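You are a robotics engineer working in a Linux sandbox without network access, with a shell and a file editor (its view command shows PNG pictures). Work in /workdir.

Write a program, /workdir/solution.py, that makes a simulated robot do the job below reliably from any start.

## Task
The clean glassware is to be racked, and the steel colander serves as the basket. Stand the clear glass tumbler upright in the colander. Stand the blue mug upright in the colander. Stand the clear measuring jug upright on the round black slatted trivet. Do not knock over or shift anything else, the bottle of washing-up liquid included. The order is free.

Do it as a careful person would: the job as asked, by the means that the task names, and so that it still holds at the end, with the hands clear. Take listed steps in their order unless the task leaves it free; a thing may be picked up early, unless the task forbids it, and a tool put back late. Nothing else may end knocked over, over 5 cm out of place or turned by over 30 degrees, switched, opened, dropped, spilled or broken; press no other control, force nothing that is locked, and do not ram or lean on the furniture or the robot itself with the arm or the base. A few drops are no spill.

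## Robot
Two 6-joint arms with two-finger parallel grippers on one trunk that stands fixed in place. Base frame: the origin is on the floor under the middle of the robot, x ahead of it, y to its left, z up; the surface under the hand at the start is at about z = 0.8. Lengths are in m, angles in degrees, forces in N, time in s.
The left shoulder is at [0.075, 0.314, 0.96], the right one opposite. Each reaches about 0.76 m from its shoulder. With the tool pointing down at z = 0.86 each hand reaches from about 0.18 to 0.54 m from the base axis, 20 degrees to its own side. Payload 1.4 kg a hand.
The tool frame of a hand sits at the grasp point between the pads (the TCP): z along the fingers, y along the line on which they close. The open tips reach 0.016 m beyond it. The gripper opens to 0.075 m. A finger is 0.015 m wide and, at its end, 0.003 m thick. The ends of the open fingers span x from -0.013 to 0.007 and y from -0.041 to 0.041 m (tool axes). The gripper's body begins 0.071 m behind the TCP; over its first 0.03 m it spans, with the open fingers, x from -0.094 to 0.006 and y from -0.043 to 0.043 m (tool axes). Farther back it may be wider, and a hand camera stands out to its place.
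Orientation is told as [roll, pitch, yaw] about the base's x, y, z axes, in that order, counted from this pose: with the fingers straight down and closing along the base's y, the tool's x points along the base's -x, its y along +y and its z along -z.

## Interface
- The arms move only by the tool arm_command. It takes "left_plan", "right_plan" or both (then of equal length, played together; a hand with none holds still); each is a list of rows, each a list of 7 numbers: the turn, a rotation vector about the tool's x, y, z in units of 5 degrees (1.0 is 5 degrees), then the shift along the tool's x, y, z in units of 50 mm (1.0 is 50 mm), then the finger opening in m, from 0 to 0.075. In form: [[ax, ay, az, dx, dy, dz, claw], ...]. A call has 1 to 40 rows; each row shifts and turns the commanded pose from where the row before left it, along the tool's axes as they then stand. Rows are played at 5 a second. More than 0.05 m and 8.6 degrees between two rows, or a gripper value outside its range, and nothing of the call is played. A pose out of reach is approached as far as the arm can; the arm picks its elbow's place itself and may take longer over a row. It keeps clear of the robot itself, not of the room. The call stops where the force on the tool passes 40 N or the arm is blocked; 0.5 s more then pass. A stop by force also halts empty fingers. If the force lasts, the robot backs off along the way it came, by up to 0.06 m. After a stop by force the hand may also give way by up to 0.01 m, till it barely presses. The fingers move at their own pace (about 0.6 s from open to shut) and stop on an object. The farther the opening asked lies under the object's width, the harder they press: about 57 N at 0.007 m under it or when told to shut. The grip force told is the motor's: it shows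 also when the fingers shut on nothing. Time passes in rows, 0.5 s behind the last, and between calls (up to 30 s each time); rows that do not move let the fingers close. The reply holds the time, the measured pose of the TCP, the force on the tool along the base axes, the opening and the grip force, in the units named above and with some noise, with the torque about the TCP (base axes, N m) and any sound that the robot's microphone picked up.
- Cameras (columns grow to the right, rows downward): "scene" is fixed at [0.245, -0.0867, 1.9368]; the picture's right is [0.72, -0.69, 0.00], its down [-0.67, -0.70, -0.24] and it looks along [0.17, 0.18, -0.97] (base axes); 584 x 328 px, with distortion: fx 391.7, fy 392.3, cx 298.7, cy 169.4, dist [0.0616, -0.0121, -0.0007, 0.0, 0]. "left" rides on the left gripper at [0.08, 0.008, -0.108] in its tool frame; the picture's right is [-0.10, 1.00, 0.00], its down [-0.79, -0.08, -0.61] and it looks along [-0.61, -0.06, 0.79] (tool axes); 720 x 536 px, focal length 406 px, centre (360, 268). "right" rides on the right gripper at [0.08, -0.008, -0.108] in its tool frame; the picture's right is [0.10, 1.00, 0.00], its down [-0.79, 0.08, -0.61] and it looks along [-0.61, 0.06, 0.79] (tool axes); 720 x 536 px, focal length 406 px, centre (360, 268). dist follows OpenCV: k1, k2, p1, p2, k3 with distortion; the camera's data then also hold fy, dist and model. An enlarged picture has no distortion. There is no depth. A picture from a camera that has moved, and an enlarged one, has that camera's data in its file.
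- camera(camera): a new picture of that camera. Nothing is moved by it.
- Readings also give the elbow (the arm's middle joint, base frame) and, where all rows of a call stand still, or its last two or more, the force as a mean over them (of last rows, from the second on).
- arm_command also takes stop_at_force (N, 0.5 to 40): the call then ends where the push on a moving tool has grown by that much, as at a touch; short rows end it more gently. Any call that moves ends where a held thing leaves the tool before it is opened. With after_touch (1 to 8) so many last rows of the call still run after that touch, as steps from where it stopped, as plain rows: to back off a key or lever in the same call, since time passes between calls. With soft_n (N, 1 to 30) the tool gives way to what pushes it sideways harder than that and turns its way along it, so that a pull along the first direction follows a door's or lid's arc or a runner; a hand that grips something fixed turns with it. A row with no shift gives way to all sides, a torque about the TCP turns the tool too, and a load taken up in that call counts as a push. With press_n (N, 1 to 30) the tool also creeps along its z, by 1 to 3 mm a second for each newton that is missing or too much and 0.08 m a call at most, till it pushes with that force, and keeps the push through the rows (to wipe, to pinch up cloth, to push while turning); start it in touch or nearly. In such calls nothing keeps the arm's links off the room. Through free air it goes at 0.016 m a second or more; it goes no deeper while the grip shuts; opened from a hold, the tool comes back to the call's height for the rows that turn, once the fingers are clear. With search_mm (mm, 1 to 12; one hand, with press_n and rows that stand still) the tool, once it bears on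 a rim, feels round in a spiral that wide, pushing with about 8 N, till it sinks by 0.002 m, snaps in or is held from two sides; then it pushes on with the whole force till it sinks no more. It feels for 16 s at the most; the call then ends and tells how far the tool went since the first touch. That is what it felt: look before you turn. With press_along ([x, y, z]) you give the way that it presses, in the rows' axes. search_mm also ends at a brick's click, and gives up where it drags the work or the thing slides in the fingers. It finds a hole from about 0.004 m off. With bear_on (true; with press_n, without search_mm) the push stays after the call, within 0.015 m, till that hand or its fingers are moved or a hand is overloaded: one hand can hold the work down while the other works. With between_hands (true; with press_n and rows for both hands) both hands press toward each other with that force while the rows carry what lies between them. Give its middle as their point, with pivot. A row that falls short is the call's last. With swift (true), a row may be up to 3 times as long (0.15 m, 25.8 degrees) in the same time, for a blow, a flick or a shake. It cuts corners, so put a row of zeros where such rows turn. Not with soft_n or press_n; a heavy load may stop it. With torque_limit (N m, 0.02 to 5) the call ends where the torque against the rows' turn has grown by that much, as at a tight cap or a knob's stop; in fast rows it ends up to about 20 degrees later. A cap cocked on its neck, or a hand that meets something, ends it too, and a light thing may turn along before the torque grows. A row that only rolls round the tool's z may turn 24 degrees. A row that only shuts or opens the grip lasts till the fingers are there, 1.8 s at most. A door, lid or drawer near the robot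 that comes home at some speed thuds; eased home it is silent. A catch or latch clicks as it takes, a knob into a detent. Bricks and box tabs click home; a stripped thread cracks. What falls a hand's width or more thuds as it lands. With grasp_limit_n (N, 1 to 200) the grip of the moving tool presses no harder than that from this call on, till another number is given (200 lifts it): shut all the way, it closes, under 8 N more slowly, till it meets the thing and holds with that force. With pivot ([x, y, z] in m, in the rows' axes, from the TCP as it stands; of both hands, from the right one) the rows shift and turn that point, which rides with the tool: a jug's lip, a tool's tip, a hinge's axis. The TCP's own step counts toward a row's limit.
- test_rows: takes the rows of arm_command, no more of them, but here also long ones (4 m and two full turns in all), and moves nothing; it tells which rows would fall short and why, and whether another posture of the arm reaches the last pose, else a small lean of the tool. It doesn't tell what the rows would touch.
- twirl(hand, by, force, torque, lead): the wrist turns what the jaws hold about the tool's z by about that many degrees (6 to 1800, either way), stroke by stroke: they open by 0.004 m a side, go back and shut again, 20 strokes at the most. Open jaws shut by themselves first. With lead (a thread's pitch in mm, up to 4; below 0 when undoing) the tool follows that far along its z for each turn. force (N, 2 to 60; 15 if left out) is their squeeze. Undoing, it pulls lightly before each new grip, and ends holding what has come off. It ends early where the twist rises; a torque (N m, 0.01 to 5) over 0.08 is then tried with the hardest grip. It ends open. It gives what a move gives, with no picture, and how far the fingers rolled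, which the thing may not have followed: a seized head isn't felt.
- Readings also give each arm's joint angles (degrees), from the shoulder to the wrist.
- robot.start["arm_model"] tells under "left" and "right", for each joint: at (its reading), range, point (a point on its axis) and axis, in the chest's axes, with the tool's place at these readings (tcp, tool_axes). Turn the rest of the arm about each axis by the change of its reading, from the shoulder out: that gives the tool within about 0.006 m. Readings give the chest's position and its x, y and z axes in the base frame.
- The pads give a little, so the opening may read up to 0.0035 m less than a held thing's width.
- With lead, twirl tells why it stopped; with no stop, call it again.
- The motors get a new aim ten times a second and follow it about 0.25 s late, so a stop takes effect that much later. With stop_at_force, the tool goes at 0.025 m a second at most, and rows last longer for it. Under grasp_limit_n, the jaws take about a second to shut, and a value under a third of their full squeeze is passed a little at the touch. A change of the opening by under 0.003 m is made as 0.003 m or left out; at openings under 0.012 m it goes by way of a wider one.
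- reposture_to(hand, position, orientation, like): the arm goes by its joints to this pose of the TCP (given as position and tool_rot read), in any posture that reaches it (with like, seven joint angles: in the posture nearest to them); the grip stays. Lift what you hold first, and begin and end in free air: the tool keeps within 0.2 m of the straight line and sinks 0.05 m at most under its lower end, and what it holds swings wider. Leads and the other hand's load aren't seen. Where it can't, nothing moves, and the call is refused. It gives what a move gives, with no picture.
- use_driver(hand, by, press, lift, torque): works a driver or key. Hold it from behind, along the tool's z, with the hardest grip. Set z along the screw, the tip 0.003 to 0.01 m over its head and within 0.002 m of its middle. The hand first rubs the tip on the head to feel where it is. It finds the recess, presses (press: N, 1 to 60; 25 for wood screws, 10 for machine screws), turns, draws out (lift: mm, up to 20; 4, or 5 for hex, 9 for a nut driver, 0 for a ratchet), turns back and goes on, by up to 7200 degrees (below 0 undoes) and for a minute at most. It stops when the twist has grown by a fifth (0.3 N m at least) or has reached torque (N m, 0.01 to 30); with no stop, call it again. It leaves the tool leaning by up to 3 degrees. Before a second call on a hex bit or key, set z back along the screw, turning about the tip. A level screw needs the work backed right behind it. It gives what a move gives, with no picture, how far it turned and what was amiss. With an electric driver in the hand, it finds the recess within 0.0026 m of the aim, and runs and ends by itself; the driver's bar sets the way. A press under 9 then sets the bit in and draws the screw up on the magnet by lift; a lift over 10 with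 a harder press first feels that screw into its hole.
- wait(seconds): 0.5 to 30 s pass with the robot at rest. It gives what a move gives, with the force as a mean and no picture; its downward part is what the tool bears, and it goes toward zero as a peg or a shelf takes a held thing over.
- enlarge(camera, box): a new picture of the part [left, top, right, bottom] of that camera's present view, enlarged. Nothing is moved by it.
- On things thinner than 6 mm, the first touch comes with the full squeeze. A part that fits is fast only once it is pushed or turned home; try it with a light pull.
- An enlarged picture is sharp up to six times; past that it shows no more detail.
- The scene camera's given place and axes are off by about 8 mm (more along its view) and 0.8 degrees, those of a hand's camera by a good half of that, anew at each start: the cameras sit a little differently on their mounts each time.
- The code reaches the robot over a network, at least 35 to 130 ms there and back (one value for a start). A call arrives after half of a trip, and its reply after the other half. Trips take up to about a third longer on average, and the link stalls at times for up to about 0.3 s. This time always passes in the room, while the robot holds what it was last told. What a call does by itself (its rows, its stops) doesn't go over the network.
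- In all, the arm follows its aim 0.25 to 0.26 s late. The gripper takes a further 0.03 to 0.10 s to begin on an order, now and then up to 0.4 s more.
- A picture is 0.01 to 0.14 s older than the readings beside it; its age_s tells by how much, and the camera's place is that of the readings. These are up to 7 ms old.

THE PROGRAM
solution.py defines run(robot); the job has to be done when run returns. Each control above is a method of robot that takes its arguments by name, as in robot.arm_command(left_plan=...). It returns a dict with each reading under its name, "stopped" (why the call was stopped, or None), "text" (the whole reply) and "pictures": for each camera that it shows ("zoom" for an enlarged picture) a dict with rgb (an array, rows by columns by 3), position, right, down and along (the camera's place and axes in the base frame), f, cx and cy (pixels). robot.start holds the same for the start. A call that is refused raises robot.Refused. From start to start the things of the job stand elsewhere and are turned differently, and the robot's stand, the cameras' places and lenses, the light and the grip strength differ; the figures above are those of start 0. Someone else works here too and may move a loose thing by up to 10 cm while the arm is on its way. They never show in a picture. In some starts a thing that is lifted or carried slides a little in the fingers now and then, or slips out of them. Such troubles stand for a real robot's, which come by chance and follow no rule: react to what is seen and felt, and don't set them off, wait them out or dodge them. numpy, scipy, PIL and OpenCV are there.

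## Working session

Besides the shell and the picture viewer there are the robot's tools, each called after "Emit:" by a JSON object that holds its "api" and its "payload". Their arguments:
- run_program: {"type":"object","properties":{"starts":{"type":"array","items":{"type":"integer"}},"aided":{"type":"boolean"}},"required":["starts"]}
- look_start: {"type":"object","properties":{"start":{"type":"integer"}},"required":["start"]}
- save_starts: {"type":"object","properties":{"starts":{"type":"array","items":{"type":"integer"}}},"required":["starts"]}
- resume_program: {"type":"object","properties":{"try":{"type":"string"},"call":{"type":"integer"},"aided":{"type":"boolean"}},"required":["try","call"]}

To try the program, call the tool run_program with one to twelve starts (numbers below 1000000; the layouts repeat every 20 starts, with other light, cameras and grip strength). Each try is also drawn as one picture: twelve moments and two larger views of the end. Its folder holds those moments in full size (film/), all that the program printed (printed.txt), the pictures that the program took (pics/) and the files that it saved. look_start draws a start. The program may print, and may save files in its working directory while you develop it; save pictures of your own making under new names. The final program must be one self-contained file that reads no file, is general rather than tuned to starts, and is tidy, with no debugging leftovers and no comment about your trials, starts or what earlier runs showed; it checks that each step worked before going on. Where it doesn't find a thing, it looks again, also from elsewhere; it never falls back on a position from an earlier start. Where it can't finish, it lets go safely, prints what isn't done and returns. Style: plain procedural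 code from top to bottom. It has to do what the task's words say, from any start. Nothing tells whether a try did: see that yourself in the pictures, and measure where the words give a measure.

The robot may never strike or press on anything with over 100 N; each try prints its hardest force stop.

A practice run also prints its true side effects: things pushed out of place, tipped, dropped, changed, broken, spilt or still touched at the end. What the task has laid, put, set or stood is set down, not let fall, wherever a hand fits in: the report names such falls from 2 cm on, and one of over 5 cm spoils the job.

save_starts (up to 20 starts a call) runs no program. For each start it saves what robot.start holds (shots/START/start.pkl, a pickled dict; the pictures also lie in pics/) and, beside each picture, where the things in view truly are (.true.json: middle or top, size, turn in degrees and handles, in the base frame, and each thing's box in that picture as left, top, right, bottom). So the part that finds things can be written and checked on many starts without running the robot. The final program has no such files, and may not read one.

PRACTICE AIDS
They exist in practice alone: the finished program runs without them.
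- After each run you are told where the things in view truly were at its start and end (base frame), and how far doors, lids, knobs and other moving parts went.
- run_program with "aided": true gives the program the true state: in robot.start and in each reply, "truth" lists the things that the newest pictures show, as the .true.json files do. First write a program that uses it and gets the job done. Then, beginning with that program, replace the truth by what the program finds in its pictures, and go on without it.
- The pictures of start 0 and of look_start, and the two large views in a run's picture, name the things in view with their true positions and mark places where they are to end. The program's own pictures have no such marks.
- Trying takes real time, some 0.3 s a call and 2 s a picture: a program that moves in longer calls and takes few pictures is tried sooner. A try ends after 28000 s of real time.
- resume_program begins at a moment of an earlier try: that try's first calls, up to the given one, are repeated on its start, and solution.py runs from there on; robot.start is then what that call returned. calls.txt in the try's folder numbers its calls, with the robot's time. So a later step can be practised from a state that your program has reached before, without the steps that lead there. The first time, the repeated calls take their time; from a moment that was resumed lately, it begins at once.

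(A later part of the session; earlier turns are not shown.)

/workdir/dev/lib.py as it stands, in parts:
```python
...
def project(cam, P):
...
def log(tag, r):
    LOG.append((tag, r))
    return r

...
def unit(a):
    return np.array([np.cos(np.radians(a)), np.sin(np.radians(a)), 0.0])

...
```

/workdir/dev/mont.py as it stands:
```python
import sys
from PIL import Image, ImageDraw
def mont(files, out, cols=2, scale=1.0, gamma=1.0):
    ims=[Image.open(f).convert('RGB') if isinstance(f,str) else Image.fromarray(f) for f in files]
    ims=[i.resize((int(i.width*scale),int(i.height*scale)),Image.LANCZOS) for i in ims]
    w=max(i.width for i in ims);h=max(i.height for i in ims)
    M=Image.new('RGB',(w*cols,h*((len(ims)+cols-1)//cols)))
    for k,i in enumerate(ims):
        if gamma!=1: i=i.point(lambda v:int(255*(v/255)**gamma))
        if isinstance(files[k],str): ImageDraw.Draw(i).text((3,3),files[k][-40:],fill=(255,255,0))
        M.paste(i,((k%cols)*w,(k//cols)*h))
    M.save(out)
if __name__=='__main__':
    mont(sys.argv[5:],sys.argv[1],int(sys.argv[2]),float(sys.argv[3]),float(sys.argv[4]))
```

Emit:
{"api": "run_program", "payload": {"starts": [23,28,30,32], "aided": true}}

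```text
start 23: the program ran to its end; ended at 14 s after 26 calls; force stops 0; side effects: none; picture: runs/008_start23/film.png
truly, at the start (base frame, m): tumbler middle [0.526, 0.263, 0.846], turned 116.0 degrees; colander middle [0.452, -0.033, 0.862], turned -4.0 degrees; mug middle [0.374, 0.289, 0.847], turned -161.0 degrees; measuring jug middle [0.429, -0.3, 0.872], turned -78.0 degrees; trivet middle [0.754, -0.093, 0.809], turned -92.0 degrees; washing-up liquid middle [0.827, 0.048, 0.912], turned -166.0 degrees; cup of peas middle [0.63, -0.29, 0.838], turned -90.0 degrees; cup of sweetcorn middle [0.755, -0.335, 0.838], turned -90.0 degrees; right burner knob middle [0.639, 0.382, 0.851], turned to 0.0 degrees (shut 0.0, open 160.0); top counter unit drawer middle [0.56, 0.555, 0.684], slid to 0.0 (shut 0.0, open 0.475)
truly, at the end (base frame, m): tumbler middle [0.526, 0.263, 0.846], turned 116.0 degrees; colander middle [0.452, -0.033, 0.862], turned -4.0 degrees; mug middle [0.374, 0.289, 0.847], turned -161.0 degrees; measuring jug middle [0.429, -0.3, 0.872], turned -78.0 degrees; trivet middle [0.754, -0.093, 0.809], turned -92.0 degrees; washing-up liquid middle [0.827, 0.048, 0.912], turned -166.0 degrees; cup of peas middle [0.63, -0.29, 0.838], turned -90.0 degrees
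truly, parts that move: right burner knob turns from 0 (shut) to 160 (open) degrees: 0 at the start, 0 to 0 on the way, 0 at the end; top counter unit drawer slides from 0 (shut) to 475 (open) mm: 0 at the start, 0 to 0 on the way, 0 at the end

start 28: the program ran to its end; ended at 15 s after 26 calls; force stops 0; side effects: none; picture: runs/008_start28/film.png
truly, at the start (base frame, m): tumbler middle [0.562, 0.305, 0.846], turned -68.0 degrees; colander middle [0.5, 0.05, 0.862], turned -90.0 degrees; mug middle [0.409, 0.312, 0.847], turned 81.0 degrees; measuring jug middle [0.457, -0.27, 0.872], turned -44.0 degrees; trivet middle [0.72, -0.08, 0.809], turned -90.0 degrees; washing-up liquid middle [0.772, 0.073, 0.912], turned 163.0 degrees; cup of peas middle [0.63, -0.24, 0.838], turned -90.0 degrees; top counter unit drawer middle [0.56, 0.605, 0.684], slid to 0.0 (shut 0.0, open 0.475); right burner knob middle [0.639, 0.432, 0.851], turned to 0.0 degrees (shut 0.0, open 160.0); cup of sweetcorn middle [0.755, -0.285, 0.838], turned -90.0 degrees; second counter unit drawer middle [0.56, 0.605, 0.562], slid to 0.0 (shut 0.0, open 0.475); left burner knob middle [0.639, 0.8, 0.851], turned to 0.0 degrees (shut 0.0, open 160.0)
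truly, at the end (base frame, m): tumbler middle [0.562, 0.305, 0.846], turned -68.0 degrees; colander middle [0.5, 0.05, 0.862], turned -90.0 degrees; mug middle [0.409, 0.312, 0.847], turned 81.0 degrees; measuring jug middle [0.457, -0.27, 0.872], turned -44.0 degrees; trivet middle [0.72, -0.08, 0.809], turned -90.0 degrees; washing-up liquid middle [0.772, 0.073, 0.912], turned 163.0 degrees; cup of peas middle [0.63, -0.24, 0.838], turned -90.0 degrees
truly, parts that move: top counter unit drawer slides from 0 (shut) to 475 (open) mm: 0 at the start, 0 to 0 on the way, 0 at the end; right burner knob turns from 0 (shut) to 160 (open) degrees: 0 at the start, 0 to 0 on the way, 0 at the end; second counter unit drawer slides from 0 (shut) to 475 (open) mm: 0 at the start, 0 to 0 on the way, 0 at the end; left burner knob turns from 0 (shut) to 160 (open) degrees: 0 at the start, 0 to 0 on the way, 0 at the end

start 30: the program ran to its end; ended at 15 s after 26 calls; force stops 0; side effects: none; picture: runs/008_start30/film.png
truly, at the start (base frame, m): tumbler middle [0.56, 0.225, 0.846], turned -42.0 degrees; colander middle [0.491, 0.018, 0.862], turned 7.0 degrees; mug middle [0.435, 0.349, 0.847], turned -9.0 degrees; measuring jug middle [0.475, -0.277, 0.872], turned 146.0 degrees; trivet middle [0.77, -0.13, 0.809], turned -90.0 degrees; washing-up liquid middle [0.842, 0.028, 0.912], turned 145.0 degrees; right burner knob middle [0.689, 0.382, 0.851], turned to 0.0 degrees (shut 0.0, open 160.0); cup of peas middle [0.68, -0.29, 0.838], turned -90.0 degrees; top counter unit drawer middle [0.61, 0.555, 0.684], slid to 0.0 (shut 0.0, open 0.475)
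truly, at the end (base frame, m): tumbler middle [0.56, 0.225, 0.846], turned -42.0 degrees; colander middle [0.491, 0.018, 0.862], turned 7.0 degrees; mug middle [0.435, 0.349, 0.847], turned -9.0 degrees; measuring jug middle [0.475, -0.277, 0.872], turned 146.0 degrees; trivet middle [0.77, -0.13, 0.809], turned -90.0 degrees; washing-up liquid middle [0.842, 0.028, 0.912], turned 145.0 degrees; cup of peas middle [0.68, -0.29, 0.838], turned -90.0 degrees
truly, parts that move: right burner knob turns from 0 (shut) to 160 (open) degrees: 0 at the start, 0 to 0 on the way, 0 at the end; top counter unit drawer slides from 0 (shut) to 475 (open) mm: 0 at the start, 0 to 0 on the way, 0 at the end

start 32: the program crashed; ended at 5 s after 13 calls; force stops 0; side effects: none; picture: runs/008_start32/film.png
truly, at the start (base frame, m): tumbler middle [0.511, 0.269, 0.846], turned -118.0 degrees; colander middle [0.451, -0.037, 0.862], turned -94.0 degrees; mug middle [0.372, 0.306, 0.847], turned -25.0 degrees; measuring jug middle [0.469, -0.3, 0.872], turned 90.0 degrees; trivet middle [0.72, -0.13, 0.809], turned -90.0 degrees; washing-up liquid middle [0.684, 0.043, 0.912], turned -162.0 degrees; top counter unit drawer middle [0.56, 0.555, 0.684], slid to 0.0 (shut 0.0, open 0.475); cup of peas middle [0.63, -0.29, 0.838], turned -90.0 degrees; second counter unit drawer middle [0.56, 0.555, 0.562], slid to 0.0 (shut 0.0, open 0.475)
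truly, at the end (base frame, m): tumbler middle [0.511, 0.269, 0.846], turned -118.0 degrees; colander middle [0.451, -0.037, 0.862], turned -94.0 degrees; mug middle [0.372, 0.306, 0.847], turned -25.0 degrees; measuring jug middle [0.469, -0.3, 0.872], turned 90.0 degrees; trivet middle [0.72, -0.13, 0.809], turned -90.0 degrees; washing-up liquid middle [0.684, 0.043, 0.912], turned -162.0 degrees
truly, parts that move: top counter unit drawer slides from 0 (shut) to 475 (open) mm: 0 at the start, 0 to 0 on the way, 0 at the end; second counter unit drawer slides from 0 (shut) to 475 (open) mm: 0 at the start, 0 to 0 on the way, 0 at the end
Traceback (most recent call last):
  File "solution.py", line 132, in run
    go(robot)
    ~~^^^^^^^
  File "solution.py", line 194, in go
    zoom(robot, axis(name) + 0.87 * Z, half, 'zoom ' + name)
    ~~~~^^^^^^^^^^^^^^^^^^^^^^^^^^^^^^^^^^^^^^^^^^^^^^^^^^^^
  File "solution.py", line 112, in zoom
    return log(tag, robot.enlarge(camera='scene', box=[int(u - h), int(v - h), int(u + h), int(v + h)]))
                    ~~~~~~~~~~~~~^^^^^^^^^^^^^^^^^^^^^^^^^^^^^^^^^^^^^^^^^^^^^^^^^^^^^^^^^^^^^^^^^^^^^^
Refused: 339 is not a number from 0 to 328
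```

```bash
cd /workdir; df -h . | tail -1; du -sh runs/*
```

```text
/dev/vda        252G  1.7G   80G   3% /
26M	runs/002_start0
20M	runs/003_start0
20M	runs/004_start0
12M	runs/005_start0
20M	runs/006_start0
19M	runs/007_start15
31M	runs/008_start23
32M	runs/008_start28
33M	runs/008_start30
17M	runs/008_start32
```

```bash
cd /workdir; sed -i "s/box=\[int(u - h), int(v - h), int(u + h), int(v + h)\]/box=[max(0, int(u - h)), max(0, int(v - h)), min(584, int(u + h)), min(328, int(v + h))]/" dev/kin.py; cat dev/base.py dev/kin.py > dev/lib.py; cat dev/lib.py dev/e6.py > solution.py
```

```text
(no output)
```

Emit:
{"api": "run_program", "payload": {"starts": [21,22,24,25,26,27,29,31,32,33,36,38], "aided": true}}

```text
start 21: the program ran to its end; ended at 15 s after 26 calls; force stops 0; side effects: none; picture: runs/009_start21/film.png
truly, at the start (base frame, m): tumbler middle [0.425, 0.37, 0.846], turned 112.0 degrees; colander middle [0.404, 0.14, 0.862], turned -2.0 degrees; mug middle [0.3, 0.445, 0.847], turned 107.0 degrees; measuring jug middle [0.392, -0.195, 0.872], turned -58.0 degrees; trivet middle [0.684, -0.025, 0.809], turned 1.0 degrees; washing-up liquid middle [0.728, 0.157, 0.912], turned -178.0 degrees; cup of peas middle [0.58, -0.19, 0.838], turned -90.0 degrees; cup of sweetcorn middle [0.705, -0.235, 0.838], turned -90.0 degrees; top counter unit drawer middle [0.51, 0.655, 0.684], slid to 0.0 (shut 0.0, open 0.475); left burner knob middle [0.589, 0.85, 0.851], turned to 0.0 degrees (shut 0.0, open 160.0); second counter unit drawer middle [0.51, 0.655, 0.562], slid to 0.0 (shut 0.0, open 0.475); pot lid middle [0.915, -0.18, 0.824], turned -90.0 degrees
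truly, at the end (base frame, m): tumbler middle [0.425, 0.37, 0.846], turned 112.0 degrees; colander middle [0.404, 0.14, 0.862], turned -2.0 degrees; mug middle [0.3, 0.445, 0.847], turned 107.0 degrees; measuring jug middle [0.461, -0.199, 0.872], turned -58.0 degrees; trivet middle [0.684, -0.025, 0.809], turned 1.0 degrees; washing-up liquid middle [0.728, 0.157, 0.912], turned -178.0 degrees; cup of peas middle [0.58, -0.19, 0.838], turned -90.0 degrees; cup of sweetcorn middle [0.705, -0.235, 0.838], turned -90.0 degrees
truly, parts that move: top counter unit drawer slides from 0 (shut) to 475 (open) mm: 0 at the start, 0 to 0 on the way, 0 at the end; left burner knob turns from 0 (shut) to 160 (open) degrees: 0 at the start, 0 to 0 on the way, 0 at the end; second counter unit drawer slides from 0 (shut) to 475 (open) mm: 0 at the start, 0 to 0 on the way, 0 at the end; right burner knob turns from 0 (shut) to 160 (open) degrees: 0 at the start, 0 to 0 on the way, 0 at the end

start 22: the program ran to its end; ended at 16 s after 26 calls; force stops 0; side effects: none; picture: runs/009_start22/film.png
truly, at the start (base frame, m): tumbler middle [0.468, 0.367, 0.846], turned 149.0 degrees; colander middle [0.5, 0.0, 0.862], turned -90.0 degrees; mug middle [0.478, 0.231, 0.847], turned 84.0 degrees; measuring jug middle [0.462, -0.268, 0.872], turned 89.0 degrees; trivet middle [0.72, -0.13, 0.809], turned -90.0 degrees; washing-up liquid middle [0.888, 0.032, 0.912], turned 56.0 degrees; top counter unit drawer middle [0.56, 0.555, 0.684], slid to 0.0 (shut 0.0, open 0.475); cup of peas middle [0.63, -0.29, 0.838], turned -90.0 degrees; right burner knob middle [0.639, 0.382, 0.851], turned to 0.0 degrees (shut 0.0, open 160.0); left burner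 knob middle [0.639, 0.75, 0.851], turned to 0.0 degrees (shut 0.0, open 160.0); second counter unit drawer middle [0.56, 0.555, 0.562], slid to 0.0 (shut 0.0, open 0.475)
truly, at the end (base frame, m): tumbler middle [0.468, 0.367, 0.846], turned 149.0 degrees; colander middle [0.5, 0.0, 0.862], turned -90.0 degrees; mug middle [0.478, 0.231, 0.847], turned 84.0 degrees; measuring jug middle [0.462, -0.268, 0.872], turned 89.0 degrees; trivet middle [0.72, -0.13, 0.809], turned -90.0 degrees; washing-up liquid middle [0.888, 0.032, 0.912], turned 56.0 degrees; cup of peas middle [0.63, -0.29, 0.838], turned -90.0 degrees; right burner knob middle [0.639, 0.382, 0.851], turned to 0.0 degrees (shut 0.0, open 160.0)
truly, parts that move: top counter unit drawer slides from 0 (shut) to 475 (open) mm: 0 at the start, 0 to 0 on the way, 0 at the end; right burner knob turns from 0 (shut) to 160 (open) degrees: 0 at the start, 0 to 0 on the way, 0 at the end; left burner knob turns from 0 (shut) to 160 (open) degrees: 0 at the start, 0 to 0 on the way, 0 at the end; second counter unit drawer slides from 0 (shut) to 475 (open) mm: 0 at the start, 0 to 0 on the way, 0 at the end

start 24: the program ran to its end; ended at 17 s after 26 calls; force stops 0; side effects: none; picture: runs/009_start24/film.png
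truly, at the start (base frame, m): tumbler middle [0.459, 0.442, 0.846], turned -178.0 degrees; colander middle [0.55, 0.1, 0.862], turned -90.0 degrees; mug middle [0.417, 0.322, 0.847], turned 21.0 degrees; measuring jug middle [0.479, -0.206, 0.872], turned 108.0 degrees; trivet middle [0.77, -0.03, 0.809], turned -90.0 degrees; washing-up liquid middle [0.791, 0.124, 0.912], turned 160.0 degrees; cup of peas middle [0.68, -0.19, 0.838], turned -90.0 degrees; top counter unit drawer middle [0.61, 0.655, 0.684], slid to 0.0 (shut 0.0, open 0.475); right burner knob middle [0.689, 0.482, 0.851], turned to 0.0 degrees (shut 0.0, open 160.0)
truly, at the end (base frame, m): tumbler middle [0.459, 0.442, 0.846], turned -178.0 degrees; colander middle [0.55, 0.1, 0.862], turned -90.0 degrees; mug middle [0.417, 0.322, 0.847], turned 21.0 degrees; measuring jug middle [0.479, -0.206, 0.872], turned 108.0 degrees; trivet middle [0.77, -0.03, 0.809], turned -90.0 degrees; washing-up liquid middle [0.791, 0.124, 0.912], turned 160.0 degrees; cup of peas middle [0.68, -0.19, 0.838], turned -90.0 degrees
truly, parts that move: top counter unit drawer slides from 0 (shut) to 475 (open) mm: 0 at the start, 0 to 0 on the way, 0 at the end; right burner knob turns from 0 (shut) to 160 (open) degrees: 0 at the start, 0 to 0 on the way, 0 at the end

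start 25: the program ran to its end; ended at 14 s after 26 calls; force stops 0; side effects: none; picture: runs/009_start25/film.png
truly, at the start (base frame, m): tumbler middle [0.521, 0.272, 0.846], turned 168.0 degrees; colander middle [0.486, 0.048, 0.862], turned 171.0 degrees; mug middle [0.412, 0.432, 0.847], turned 152.0 degrees; measuring jug middle [0.48, -0.272, 0.872], turned -65.0 degrees; trivet middle [0.77, -0.08, 0.809], turned -90.0 degrees; washing-up liquid middle [0.932, 0.057, 0.912], turned 107.0 degrees; top counter unit drawer middle [0.61, 0.605, 0.684], slid to 0.0 (shut 0.0, open 0.475); cup of peas middle [0.68, -0.24, 0.838], turned -90.0 degrees; right burner knob middle [0.689, 0.432, 0.851], turned to 0.0 degrees (shut 0.0, open 160.0); second counter unit drawer middle [0.61, 0.605, 0.562], slid to 0.0 (shut 0.0, open 0.475)
truly, at the end (base frame, m): tumbler middle [0.521, 0.272, 0.846], turned 168.0 degrees; colander middle [0.486, 0.048, 0.862], turned 171.0 degrees; mug middle [0.412, 0.432, 0.847], turned 152.0 degrees; measuring jug middle [0.48, -0.272, 0.872], turned -65.0 degrees; trivet middle [0.77, -0.08, 0.809], turned -90.0 degrees; washing-up liquid middle [0.932, 0.057, 0.912], turned 107.0 degrees; cup of peas middle [0.68, -0.24, 0.838], turned -90.0 degrees
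truly, parts that move: top counter unit drawer slides from 0 (shut) to 475 (open) mm: 0 at the start, 0 to 0 on the way, 0 at the end; right burner knob turns from 0 (shut) to 160 (open) degrees: 0 at the start, 0 to 0 on the way, 0 at the end; second counter unit drawer slides from 0 (shut) to 475 (open) mm: 0 at the start, 0 to 0 on the way, 0 at the end

start 26: the program ran to its end; ended at 17 s after 26 calls; force stops 0; side effects: none; picture: runs/009_start26/film.png
truly, at the start (base frame, m): tumbler middle [0.611, 0.256, 0.846], turned -135.0 degrees; colander middle [0.486, 0.033, 0.862], turned 2.0 degrees; mug middle [0.413, 0.262, 0.847], turned -22.0 degrees; measuring jug middle [0.519, -0.273, 0.872], turned 112.0 degrees; trivet middle [0.751, -0.13, 0.809], turned -177.0 degrees; washing-up liquid middle [0.807, 0.046, 0.912], turned 19.0 degrees; cup of peas middle [0.68, -0.29, 0.838], turned -90.0 degrees; right burner knob middle [0.689, 0.382, 0.851], turned to 0.0 degrees (shut 0.0, open 160.0); top counter unit drawer middle [0.61, 0.555, 0.684], slid to 0.0 (shut 0.0, open 0.475)
truly, at the end (base frame, m): tumbler middle [0.534, 0.262, 0.846], turned -133.0 degrees; colander middle [0.486, 0.033, 0.862], turned 2.0 degrees; mug middle [0.413, 0.262, 0.847], turned -22.0 degrees; measuring jug middle [0.519, -0.273, 0.872], turned 112.0 degrees; trivet middle [0.751, -0.13, 0.809], turned -177.0 degrees; washing-up liquid middle [0.807, 0.046, 0.912], turned 19.0 degrees; cup of peas middle [0.68, -0.29, 0.838], turned -90.0 degrees; cup of sweetcorn middle [0.805, -0.335, 0.838], turned -90.0 degrees
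truly, parts that move: right burner knob turns from 0 (shut) to 160 (open) degrees: 0 at the start, 0 to 0 on the way, 0 at the end; top counter unit drawer slides from 0 (shut) to 475 (open) mm: 0 at the start, 0 to 0 on the way, 0 at the end

start 27: the program ran to its end; ended at 15 s after 26 calls; force stops 0; side effects: none; picture: runs/009_start27/film.png
truly, at the start (base frame, m): tumbler middle [0.511, 0.447, 0.846], turned 116.0 degrees; colander middle [0.5, 0.1, 0.862], turned -90.0 degrees; mug middle [0.352, 0.395, 0.847], turned -105.0 degrees; measuring jug middle [0.457, -0.158, 0.872], turned 166.0 degrees; trivet middle [0.72, -0.03, 0.809], turned -90.0 degrees; washing-up liquid middle [0.874, 0.139, 0.912], turned -166.0 degrees; cup of peas middle [0.63, -0.19, 0.838], turned -90.0 degrees; cup of sweetcorn middle [0.755, -0.235, 0.838], turned -90.0 degrees; top counter unit drawer middle [0.56, 0.655, 0.684], slid to 0.0 (shut 0.0, open 0.475); right burner knob middle [0.639, 0.482, 0.851], turned to 0.0 degrees (shut 0.0, open 160.0); second counter unit drawer middle [0.56, 0.655, 0.562], slid to 0.0 (shut 0.0, open 0.475)
truly, at the end (base frame, m): tumbler middle [0.511, 0.447, 0.846], turned 116.0 degrees; colander middle [0.5, 0.1, 0.862], turned -90.0 degrees; mug middle [0.352, 0.395, 0.847], turned -105.0 degrees; measuring jug middle [0.457, -0.158, 0.872], turned 166.0 degrees; trivet middle [0.72, -0.03, 0.809], turned -90.0 degrees; washing-up liquid middle [0.874, 0.139, 0.912], turned -166.0 degrees; cup of peas middle [0.63, -0.19, 0.838], turned -90.0 degrees; cup of sweetcorn middle [0.755, -0.235, 0.838], turned -90.0 degrees
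truly, parts that move: top counter unit drawer slides from 0 (shut) to 475 (open) mm: 0 at the start, 0 to 0 on the way, 0 at the end; right burner knob turns from 0 (shut) to 160 (open) degrees: 0 at the start, 0 to 0 on the way, 0 at the end; second counter unit drawer slides from 0 (shut) to 475 (open) mm: 0 at the start, 0 to 0 on the way, 0 at the end; left burner knob turns from 0 (shut) to 160 (open) degrees: 0 at the start, 0 to 0 on the way, 0 at the end

start 29: the program ran to its end; ended at 14 s after 26 calls; force stops 0; side effects: none; picture: runs/009_start29/film.png
truly, at the start (base frame, m): tumbler middle [0.472, 0.282, 0.846], turned -98.0 degrees; colander middle [0.5, 0.05, 0.862], turned -90.0 degrees; mug middle [0.45, 0.411, 0.847], turned 65.0 degrees; measuring jug middle [0.416, -0.221, 0.872], turned -30.0 degrees; trivet middle [0.725, -0.058, 0.809], turned -93.0 degrees; washing-up liquid middle [0.817, 0.107, 0.912], turned 107.0 degrees; cup of peas middle [0.63, -0.24, 0.838], turned -90.0 degrees; top counter unit drawer middle [0.56, 0.605, 0.684], slid to 0.0 (shut 0.0, open 0.475); right burner knob middle [0.639, 0.432, 0.851], turned to 0.0 degrees (shut 0.0, open 160.0); cup of sweetcorn middle [0.755, -0.285, 0.838], turned -90.0 degrees; left burner knob middle [0.639, 0.8, 0.851], turned to 0.0 degrees (shut 0.0, open 160.0); second counter unit drawer middle [0.56, 0.605, 0.562], slid to 0.0 (shut 0.0, open 0.475)
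truly, at the end (base frame, m): tumbler middle [0.472, 0.282, 0.846], turned -98.0 degrees; colander middle [0.5, 0.05, 0.862], turned -90.0 degrees; mug middle [0.45, 0.411, 0.847], turned 65.0 degrees; measuring jug middle [0.416, -0.221, 0.872], turned -30.0 degrees; trivet middle [0.725, -0.058, 0.809], turned -93.0 degrees; washing-up liquid middle [0.817, 0.107, 0.912], turned 107.0 degrees; cup of peas middle [0.63, -0.24, 0.838], turned -90.0 degrees
truly, parts that move: top counter unit drawer slides from 0 (shut) to 475 (open) mm: 0 at the start, 0 to 0 on the way, 0 at the end; right burner knob turns from 0 (shut) to 160 (open) degrees: 0 at the start, 0 to 0 on the way, 0 at the end; left burner knob turns from 0 (shut) to 160 (open) degrees: 0 at the start, 0 to 0 on the way, 0 at the end; second counter unit drawer slides from 0 (shut) to 475 (open) mm: 0 at the start, 0 to 0 on the way, 0 at the end

start 31: the program ran to its end; ended at 16 s after 26 calls; force stops 0; side effects: none; picture: runs/009_start31/film.png
truly, at the start (base frame, m): tumbler middle [0.577, 0.397, 0.846], turned 160.0 degrees; colander middle [0.52, 0.183, 0.862], turned -178.0 degrees; mug middle [0.439, 0.465, 0.847], turned 51.0 degrees; measuring jug middle [0.44, -0.17, 0.872], turned 40.0 degrees; trivet middle [0.786, -0.029, 0.809], turned 84.0 degrees; washing-up liquid middle [0.762, 0.132, 0.912], turned 29.0 degrees; cup of peas middle [0.68, -0.19, 0.838], turned -90.0 degrees; top counter unit drawer middle [0.61, 0.655, 0.684], slid to 0.0 (shut 0.0, open 0.475)
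truly, at the end (base frame, m): tumbler middle [0.577, 0.397, 0.846], turned 160.0 degrees; colander middle [0.52, 0.183, 0.862], turned -178.0 degrees; mug middle [0.439, 0.465, 0.847], turned 51.0 degrees; measuring jug middle [0.44, -0.17, 0.872], turned 40.0 degrees; trivet middle [0.786, -0.029, 0.809], turned 84.0 degrees; washing-up liquid middle [0.762, 0.132, 0.912], turned 29.0 degrees; cup of peas middle [0.68, -0.19, 0.838], turned -90.0 degrees; right burner knob middle [0.689, 0.482, 0.851], turned to 0.0 degrees (shut 0.0, open 160.0)
truly, parts that move: top counter unit drawer slides from 0 (shut) to 475 (open) mm: 0 at the start, 0 to 0 on the way, 0 at the end; right burner knob turns from 0 (shut) to 160 (open) degrees: 0 at the start, 0 to 0 on the way, 0 at the end; left burner knob turns from 0 (shut) to 160 (open) degrees: 0 at the start, 0 to 0 on the way, 0 at the end

start 32: the program ran to its end; ended at 15 s after 26 calls; force stops 0; side effects: none; picture: runs/009_start32/film.png
truly, at the start (base frame, m): tumbler middle [0.511, 0.269, 0.846], turned -118.0 degrees; colander middle [0.451, -0.037, 0.862], turned -94.0 degrees; mug middle [0.372, 0.306, 0.847], turned -25.0 degrees; measuring jug middle [0.469, -0.3, 0.872], turned 90.0 degrees; trivet middle [0.72, -0.13, 0.809], turned -90.0 degrees; washing-up liquid middle [0.684, 0.043, 0.912], turned -162.0 degrees; top counter unit drawer middle [0.56, 0.555, 0.684], slid to 0.0 (shut 0.0, open 0.475); cup of peas middle [0.63, -0.29, 0.838], turned -90.0 degrees; second counter unit drawer middle [0.56, 0.555, 0.562], slid to 0.0 (shut 0.0, open 0.475)
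truly, at the end (base frame, m): tumbler middle [0.511, 0.269, 0.846], turned -118.0 degrees; colander middle [0.451, -0.037, 0.862], turned -94.0 degrees; mug middle [0.372, 0.306, 0.847], turned -25.0 degrees; measuring jug middle [0.469, -0.3, 0.872], turned 90.0 degrees; trivet middle [0.72, -0.13, 0.809], turned -90.0 degrees; washing-up liquid middle [0.684, 0.043, 0.912], turned -162.0 degrees; cup of peas middle [0.63, -0.29, 0.838], turned -90.0 degrees
truly, parts that move: top counter unit drawer slides from 0 (shut) to 475 (open) mm: 0 at the start, 0 to 0 on the way, 0 at the end; second counter unit drawer slides from 0 (shut) to 475 (open) mm: 0 at the start, 0 to 0 on the way, 0 at the end; right burner knob turns from 0 (shut) to 160 (open) degrees: 0 at the start, 0 to 0 on the way, 0 at the end

start 33: the program ran to its end; ended at 16 s after 26 calls; force stops 0; side effects: none; picture: runs/009_start33/film.png
truly, at the start (base frame, m): tumbler middle [0.511, 0.413, 0.846], turned -39.0 degrees; colander middle [0.5, 0.1, 0.862], turned -90.0 degrees; mug middle [0.372, 0.421, 0.847], turned 167.0 degrees; measuring jug middle [0.428, -0.178, 0.872], turned 168.0 degrees; trivet middle [0.72, -0.03, 0.809], turned -90.0 degrees; washing-up liquid middle [0.664, 0.115, 0.912], turned 82.0 degrees; cup of peas middle [0.63, -0.19, 0.838], turned -90.0 degrees; top counter unit drawer middle [0.56, 0.655, 0.684], slid to 0.0 (shut 0.0, open 0.475); right burner knob middle [0.639, 0.482, 0.851], turned to 0.0 degrees (shut 0.0, open 160.0); second counter unit drawer middle [0.56, 0.655, 0.562], slid to 0.0 (shut 0.0, open 0.475)
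truly, at the end (base frame, m): tumbler middle [0.511, 0.413, 0.846], turned -39.0 degrees; colander middle [0.5, 0.1, 0.862], turned -90.0 degrees; mug middle [0.372, 0.421, 0.847], turned 167.0 degrees; measuring jug middle [0.428, -0.178, 0.872], turned 168.0 degrees; trivet middle [0.72, -0.03, 0.809], turned -90.0 degrees; washing-up liquid middle [0.664, 0.115, 0.912], turned 82.0 degrees; cup of peas middle [0.63, -0.19, 0.838], turned -90.0 degrees
truly, parts that move: top counter unit drawer slides from 0 (shut) to 475 (open) mm: 0 at the start, 0 to 0 on the way, 0 at the end; right burner knob turns from 0 (shut) to 160 (open) degrees: 0 at the start, 0 to 0 on the way, 0 at the end; second counter unit drawer slides from 0 (shut) to 475 (open) mm: 0 at the start, 0 to 0 on the way, 0 at the end

start 36: the program ran to its end; ended at 18 s after 26 calls; force stops 0; side effects: none; picture: runs/009_start36/film.png
truly, at the start (base frame, m): tumbler middle [0.508, 0.263, 0.846], turned -101.0 degrees; colander middle [0.5, 0.05, 0.862], turned -90.0 degrees; mug middle [0.471, 0.403, 0.847], turned 65.0 degrees; measuring jug middle [0.389, -0.217, 0.872], turned 137.0 degrees; trivet middle [0.739, -0.074, 0.809], turned -177.0 degrees; washing-up liquid middle [0.791, 0.082, 0.912], turned 26.0 degrees; cup of peas middle [0.63, -0.24, 0.838], turned -90.0 degrees; cup of sweetcorn middle [0.755, -0.285, 0.838], turned -90.0 degrees; right burner knob middle [0.639, 0.432, 0.851], turned to 0.0 degrees (shut 0.0, open 160.0); wooden spatula middle [0.81, 0.2, 0.806], turned -2.0 degrees
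truly, at the end (base frame, m): tumbler middle [0.508, 0.263, 0.846], turned -101.0 degrees; colander middle [0.5, 0.05, 0.862], turned -90.0 degrees; mug middle [0.471, 0.403, 0.847], turned 65.0 degrees; measuring jug middle [0.448, -0.226, 0.872], turned 134.0 degrees; trivet middle [0.739, -0.074, 0.809], turned -177.0 degrees; washing-up liquid middle [0.791, 0.082, 0.912], turned 26.0 degrees; cup of peas middle [0.63, -0.24, 0.838], turned -90.0 degrees
truly, parts that move: right burner knob turns from 0 (shut) to 160 (open) degrees: 0 at the start, 0 to 0 on the way, 0 at the end; left burner knob turns from 0 (shut) to 160 (open) degrees: 0 at the start, 0 to 0 on the way, 0 at the end

start 38: the program ran to its end; ended at 14 s after 26 calls; force stops 0; side effects: none; picture: runs/009_start38/film.png
truly, at the start (base frame, m): tumbler middle [0.528, 0.341, 0.846], turned 117.0 degrees; colander middle [0.486, -0.033, 0.862], turned 179.0 degrees; mug middle [0.495, 0.177, 0.847], turned 89.0 degrees; measuring jug middle [0.458, -0.284, 0.872], turned -29.0 degrees; trivet middle [0.753, -0.105, 0.809], turned 0.0 degrees; washing-up liquid middle [0.732, 0.037, 0.912], turned -23.0 degrees; cup of peas middle [0.68, -0.29, 0.838], turned -90.0 degrees; top counter unit drawer middle [0.61, 0.555, 0.684], slid to 0.0 (shut 0.0, open 0.475); right burner knob middle [0.689, 0.382, 0.851], turned to 0.0 degrees (shut 0.0, open 160.0); left burner knob middle [0.689, 0.75, 0.851], turned to 0.0 degrees (shut 0.0, open 160.0); second counter unit drawer middle [0.61, 0.555, 0.562], slid to 0.0 (shut 0.0, open 0.475); cup of sweetcorn middle [0.805, -0.335, 0.838], turned -90.0 degrees
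truly, at the end (base frame, m): tumbler middle [0.528, 0.341, 0.846], turned 117.0 degrees; colander middle [0.486, -0.033, 0.862], turned 179.0 degrees; mug middle [0.495, 0.177, 0.847], turned 89.0 degrees; measuring jug middle [0.458, -0.284, 0.872], turned -29.0 degrees; trivet middle [0.753, -0.105, 0.809], turned 0.0 degrees; washing-up liquid middle [0.732, 0.037, 0.912], turned -23.0 degrees; cup of peas middle [0.68, -0.29, 0.838], turned -90.0 degrees
truly, parts that move: top counter unit drawer slides from 0 (shut) to 475 (open) mm: 0 at the start, 0 to 0 on the way, 0 at the end; right burner knob turns from 0 (shut) to 160 (open) degrees: 0 at the start, 0 to 0 on the way, 0 at the end; left burner knob turns from 0 (shut) to 160 (open) degrees: 0 at the start, 0 to 0 on the way, 0 at the end; second counter unit drawer slides from 0 (shut) to 475 (open) mm: 0 at the start, 0 to 0 on the way, 0 at the end
```

```bash
cd /workdir; cat runs/009*/printed.txt | cut -c1-200; ls runs/009_start21/pics/*.png | xargs -n1 basename | tr '\n' ' '
```

```text
000_left.png 000_right.png 000_scene.png 002_scene.png 003_zoom.png 004_zoom.png 005_zoom.png 006_zoom.png 007_zoom.png 008_zoom.png 009_zoom.png 010_zoom.png 011_zoom.png 012_zoom.png 013_zoom.png 014_zoom.png 016_left.png 017_right.png 020_left.png 021_right.png 023_left.png 024_right.png 026_left.png 027_right.png 
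```

```bash
cd /workdir; rm -rf runs/008_start32; python3 dev/mont.py /tmp/a.png 4 0.72 0.7 runs/00[89]*/pics/014_zoom.png; python3 dev/mont.py /tmp/b.png 5 0.47 0.8 runs/00[89]*/pics/017_right.png
```

```text
(no output)
```

View /tmp/a.png

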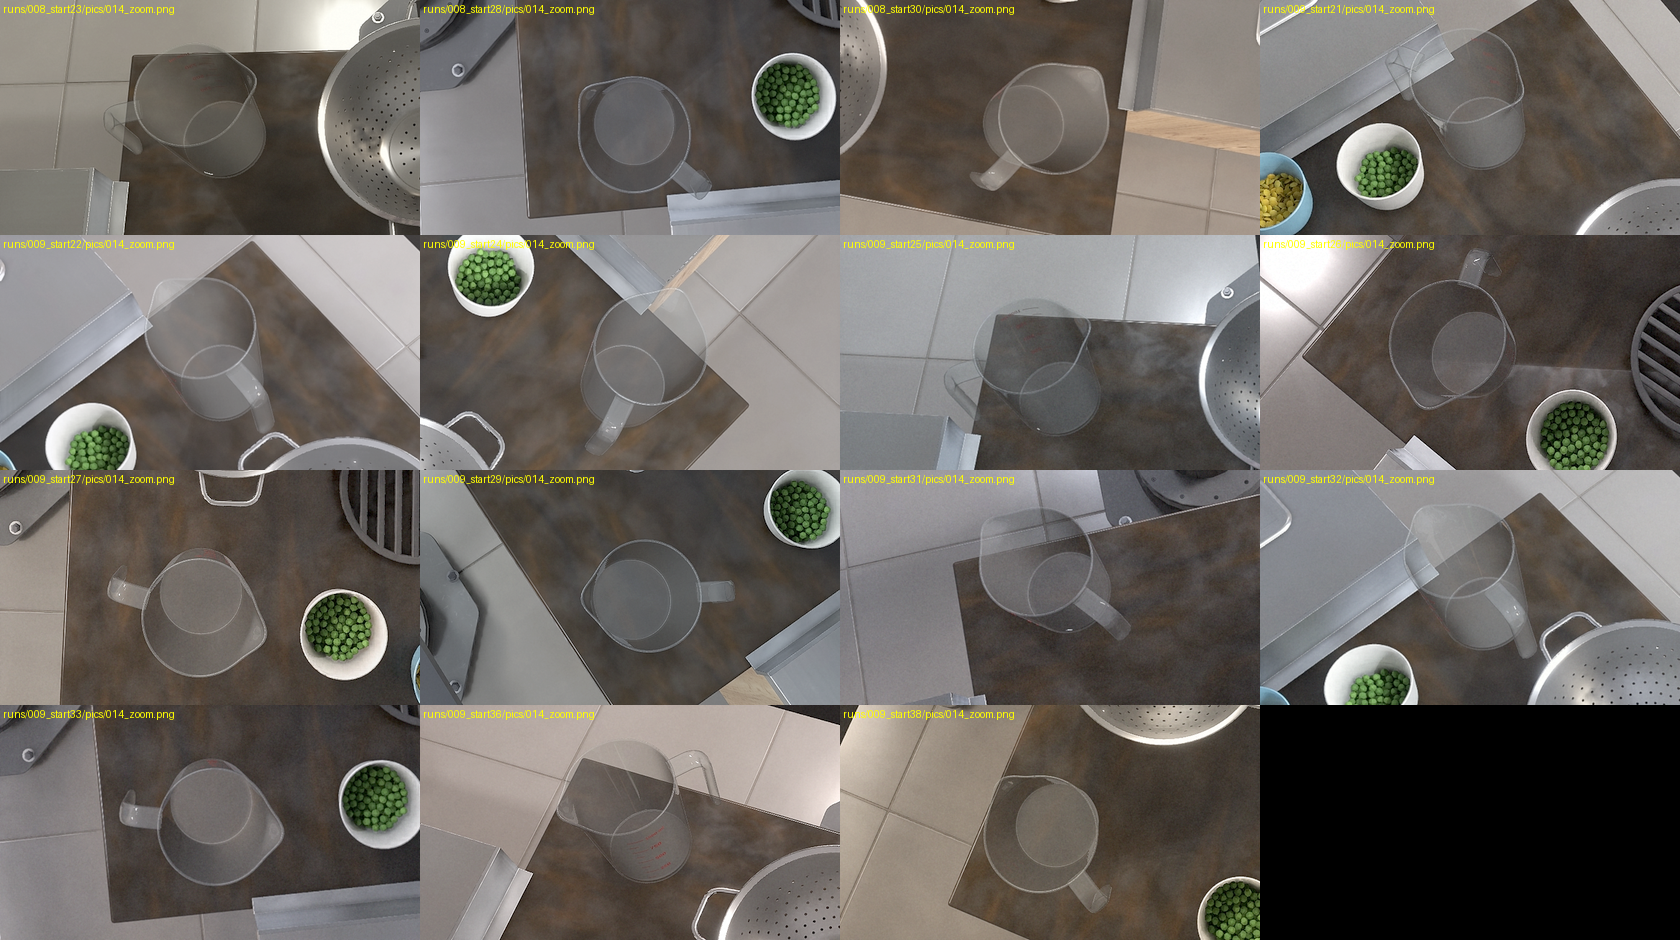

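View /tmp/b.png

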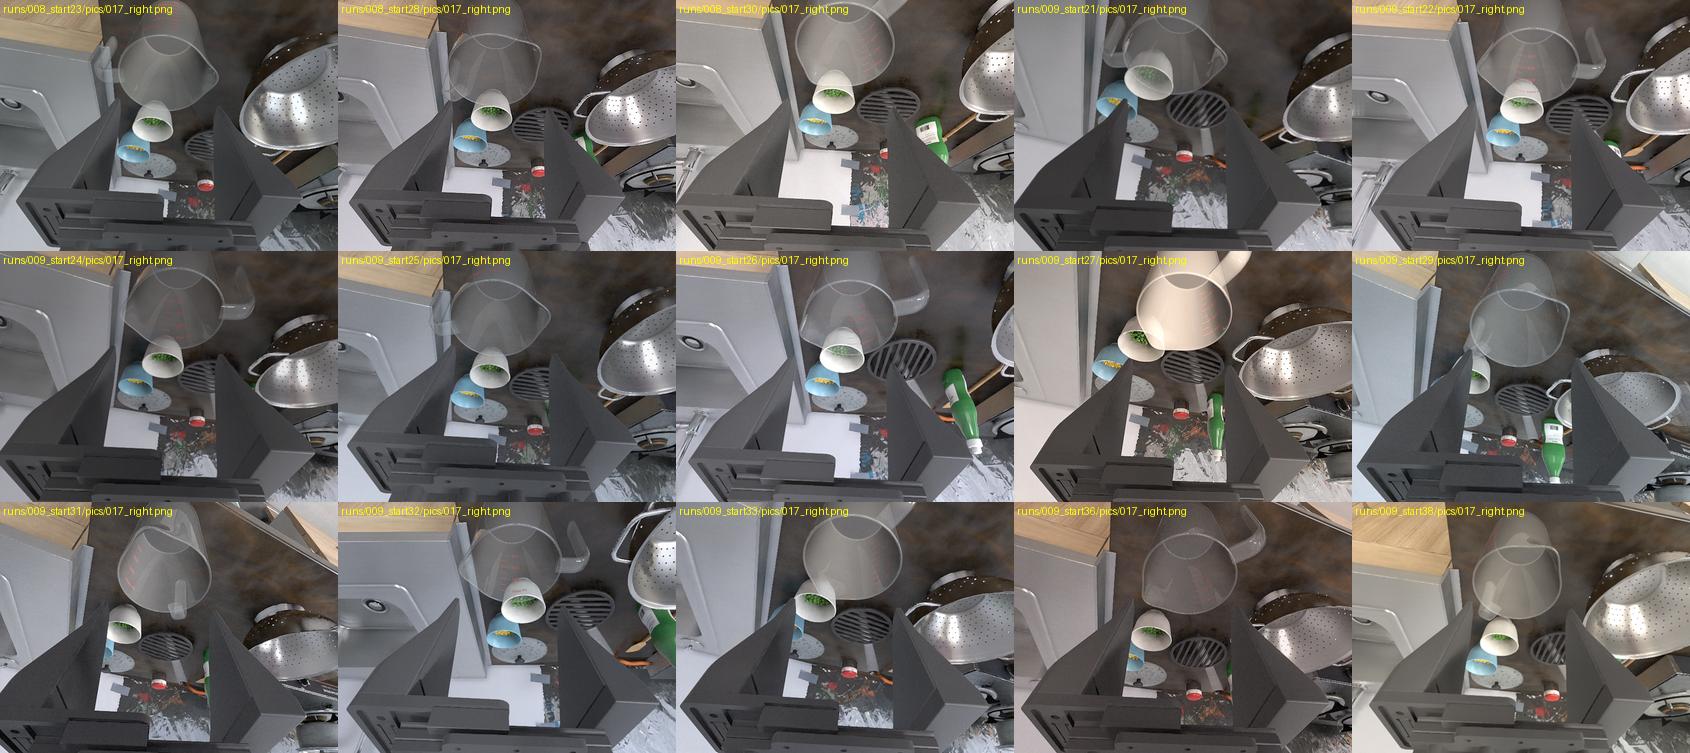

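```bash
cd /workdir; cat > dev/data.py <<'EOF'
import sys, glob, pickle, cv2
sys.path.insert(0,'/workdir/dev')
import numpy as np
from lib import project, unit
from mont import mont
J='measuring jug'
def load(d):
    L=pickle.load(open(d+'/log.pkl','rb')); T={}; out=[]; now={}
    for tag,r in L:
        T=dict(T); T.update({t['name']:t for t in r.get('truth',[])}); r['T']=T
        now={**now,**{k:v for k,v in r.items() if k.startswith(('left_','right_'))}}; r['now']=now
        out.append((tag,r))
    return out
def pic(r): return list(r['pictures'].values())[0]
def axis(T,name):
    t=T[name]; a=np.array(t['centre'])-{'mug':0.019,J:0.0265}.get(name,0)*unit(t['yaw']); a[2]=t['foot_top_z'][0]; return a
def get(L,tag): return [r for t,r in L if t==tag]
def rect(p,o,e1,e2,half,res=0.0004):
    s=np.arange(-half,half,res); A,B=np.meshgrid(s,s)
    uv=project(p,o+A[...,None]*e1+B[...,None]*e2).astype(np.float32)-0.5
    im=cv2.remap(p['rgb'],uv[...,0],uv[...,1],cv2.INTER_CUBIC)
    return im
def grid(im,half,res=0.0004):
    im=np.ascontiguousarray(im)
    for a in np.arange(-half,half,0.01):
        for b in np.arange(-half,half,0.01):
            big=abs(round(a*100))%5==0 and abs(round(b*100))%5==0
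            cv2.circle(im,(int(round((a+half)/res)),int(round((b+half)/res))),2 if big else 0,(255,255,0),-1)
    return im
EOF
python3 - <<'EOF'
import sys; sys.path.insert(0,'dev')
from data import *
ims=[]
L=load('runs/009_start29'); r=get(L,'zoom '+J)[0]; a=axis(r['T'],J); y=r['T'][J]['yaw']
for z in (0.145,0.0):
    ims.append(grid(np.clip(rect(pic(r),a+[0,0,z],unit(y),unit(y+90),0.12).astype(float)*2.2,0,255).astype(np.uint8),0.12))
L=load('runs/007_start15'); r=get(L,'R')[0]; a=axis(r['T'],J); y=r['T'][J]['yaw']
ims.append(grid(rect(pic(r),a+[0,0,0.05],unit(y),np.array([0,0,-1.]),0.12),0.12))
mont(ims,'/tmp/a.png',3)
# scene camera error from truth boxes
for d in sorted(glob.glob('runs/00[89]*')):
    L=load(d); r=get(L,'scene')[0]; p=pic(r); o=[]
    for n in('trivet','tumbler','cup of peas'):
        t=r['T'][n]; b=t.get('box')
        if b: o.append(((np.array([b[0]+b[2],b[1]+b[3]])/2-project(p,t['centre']))*1150/p['f']).round())
    print(d,o)
EOF
```

```text
runs/008_start23 []
runs/008_start28 []
runs/008_start30 []
runs/009_start21 []
runs/009_start22 []
runs/009_start24 []
runs/009_start25 []
runs/009_start26 []
runs/009_start27 []
runs/009_start29 []
runs/009_start31 []
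runs/009_start32 []
runs/009_start33 []
runs/009_start36 []
runs/009_start38 []
```

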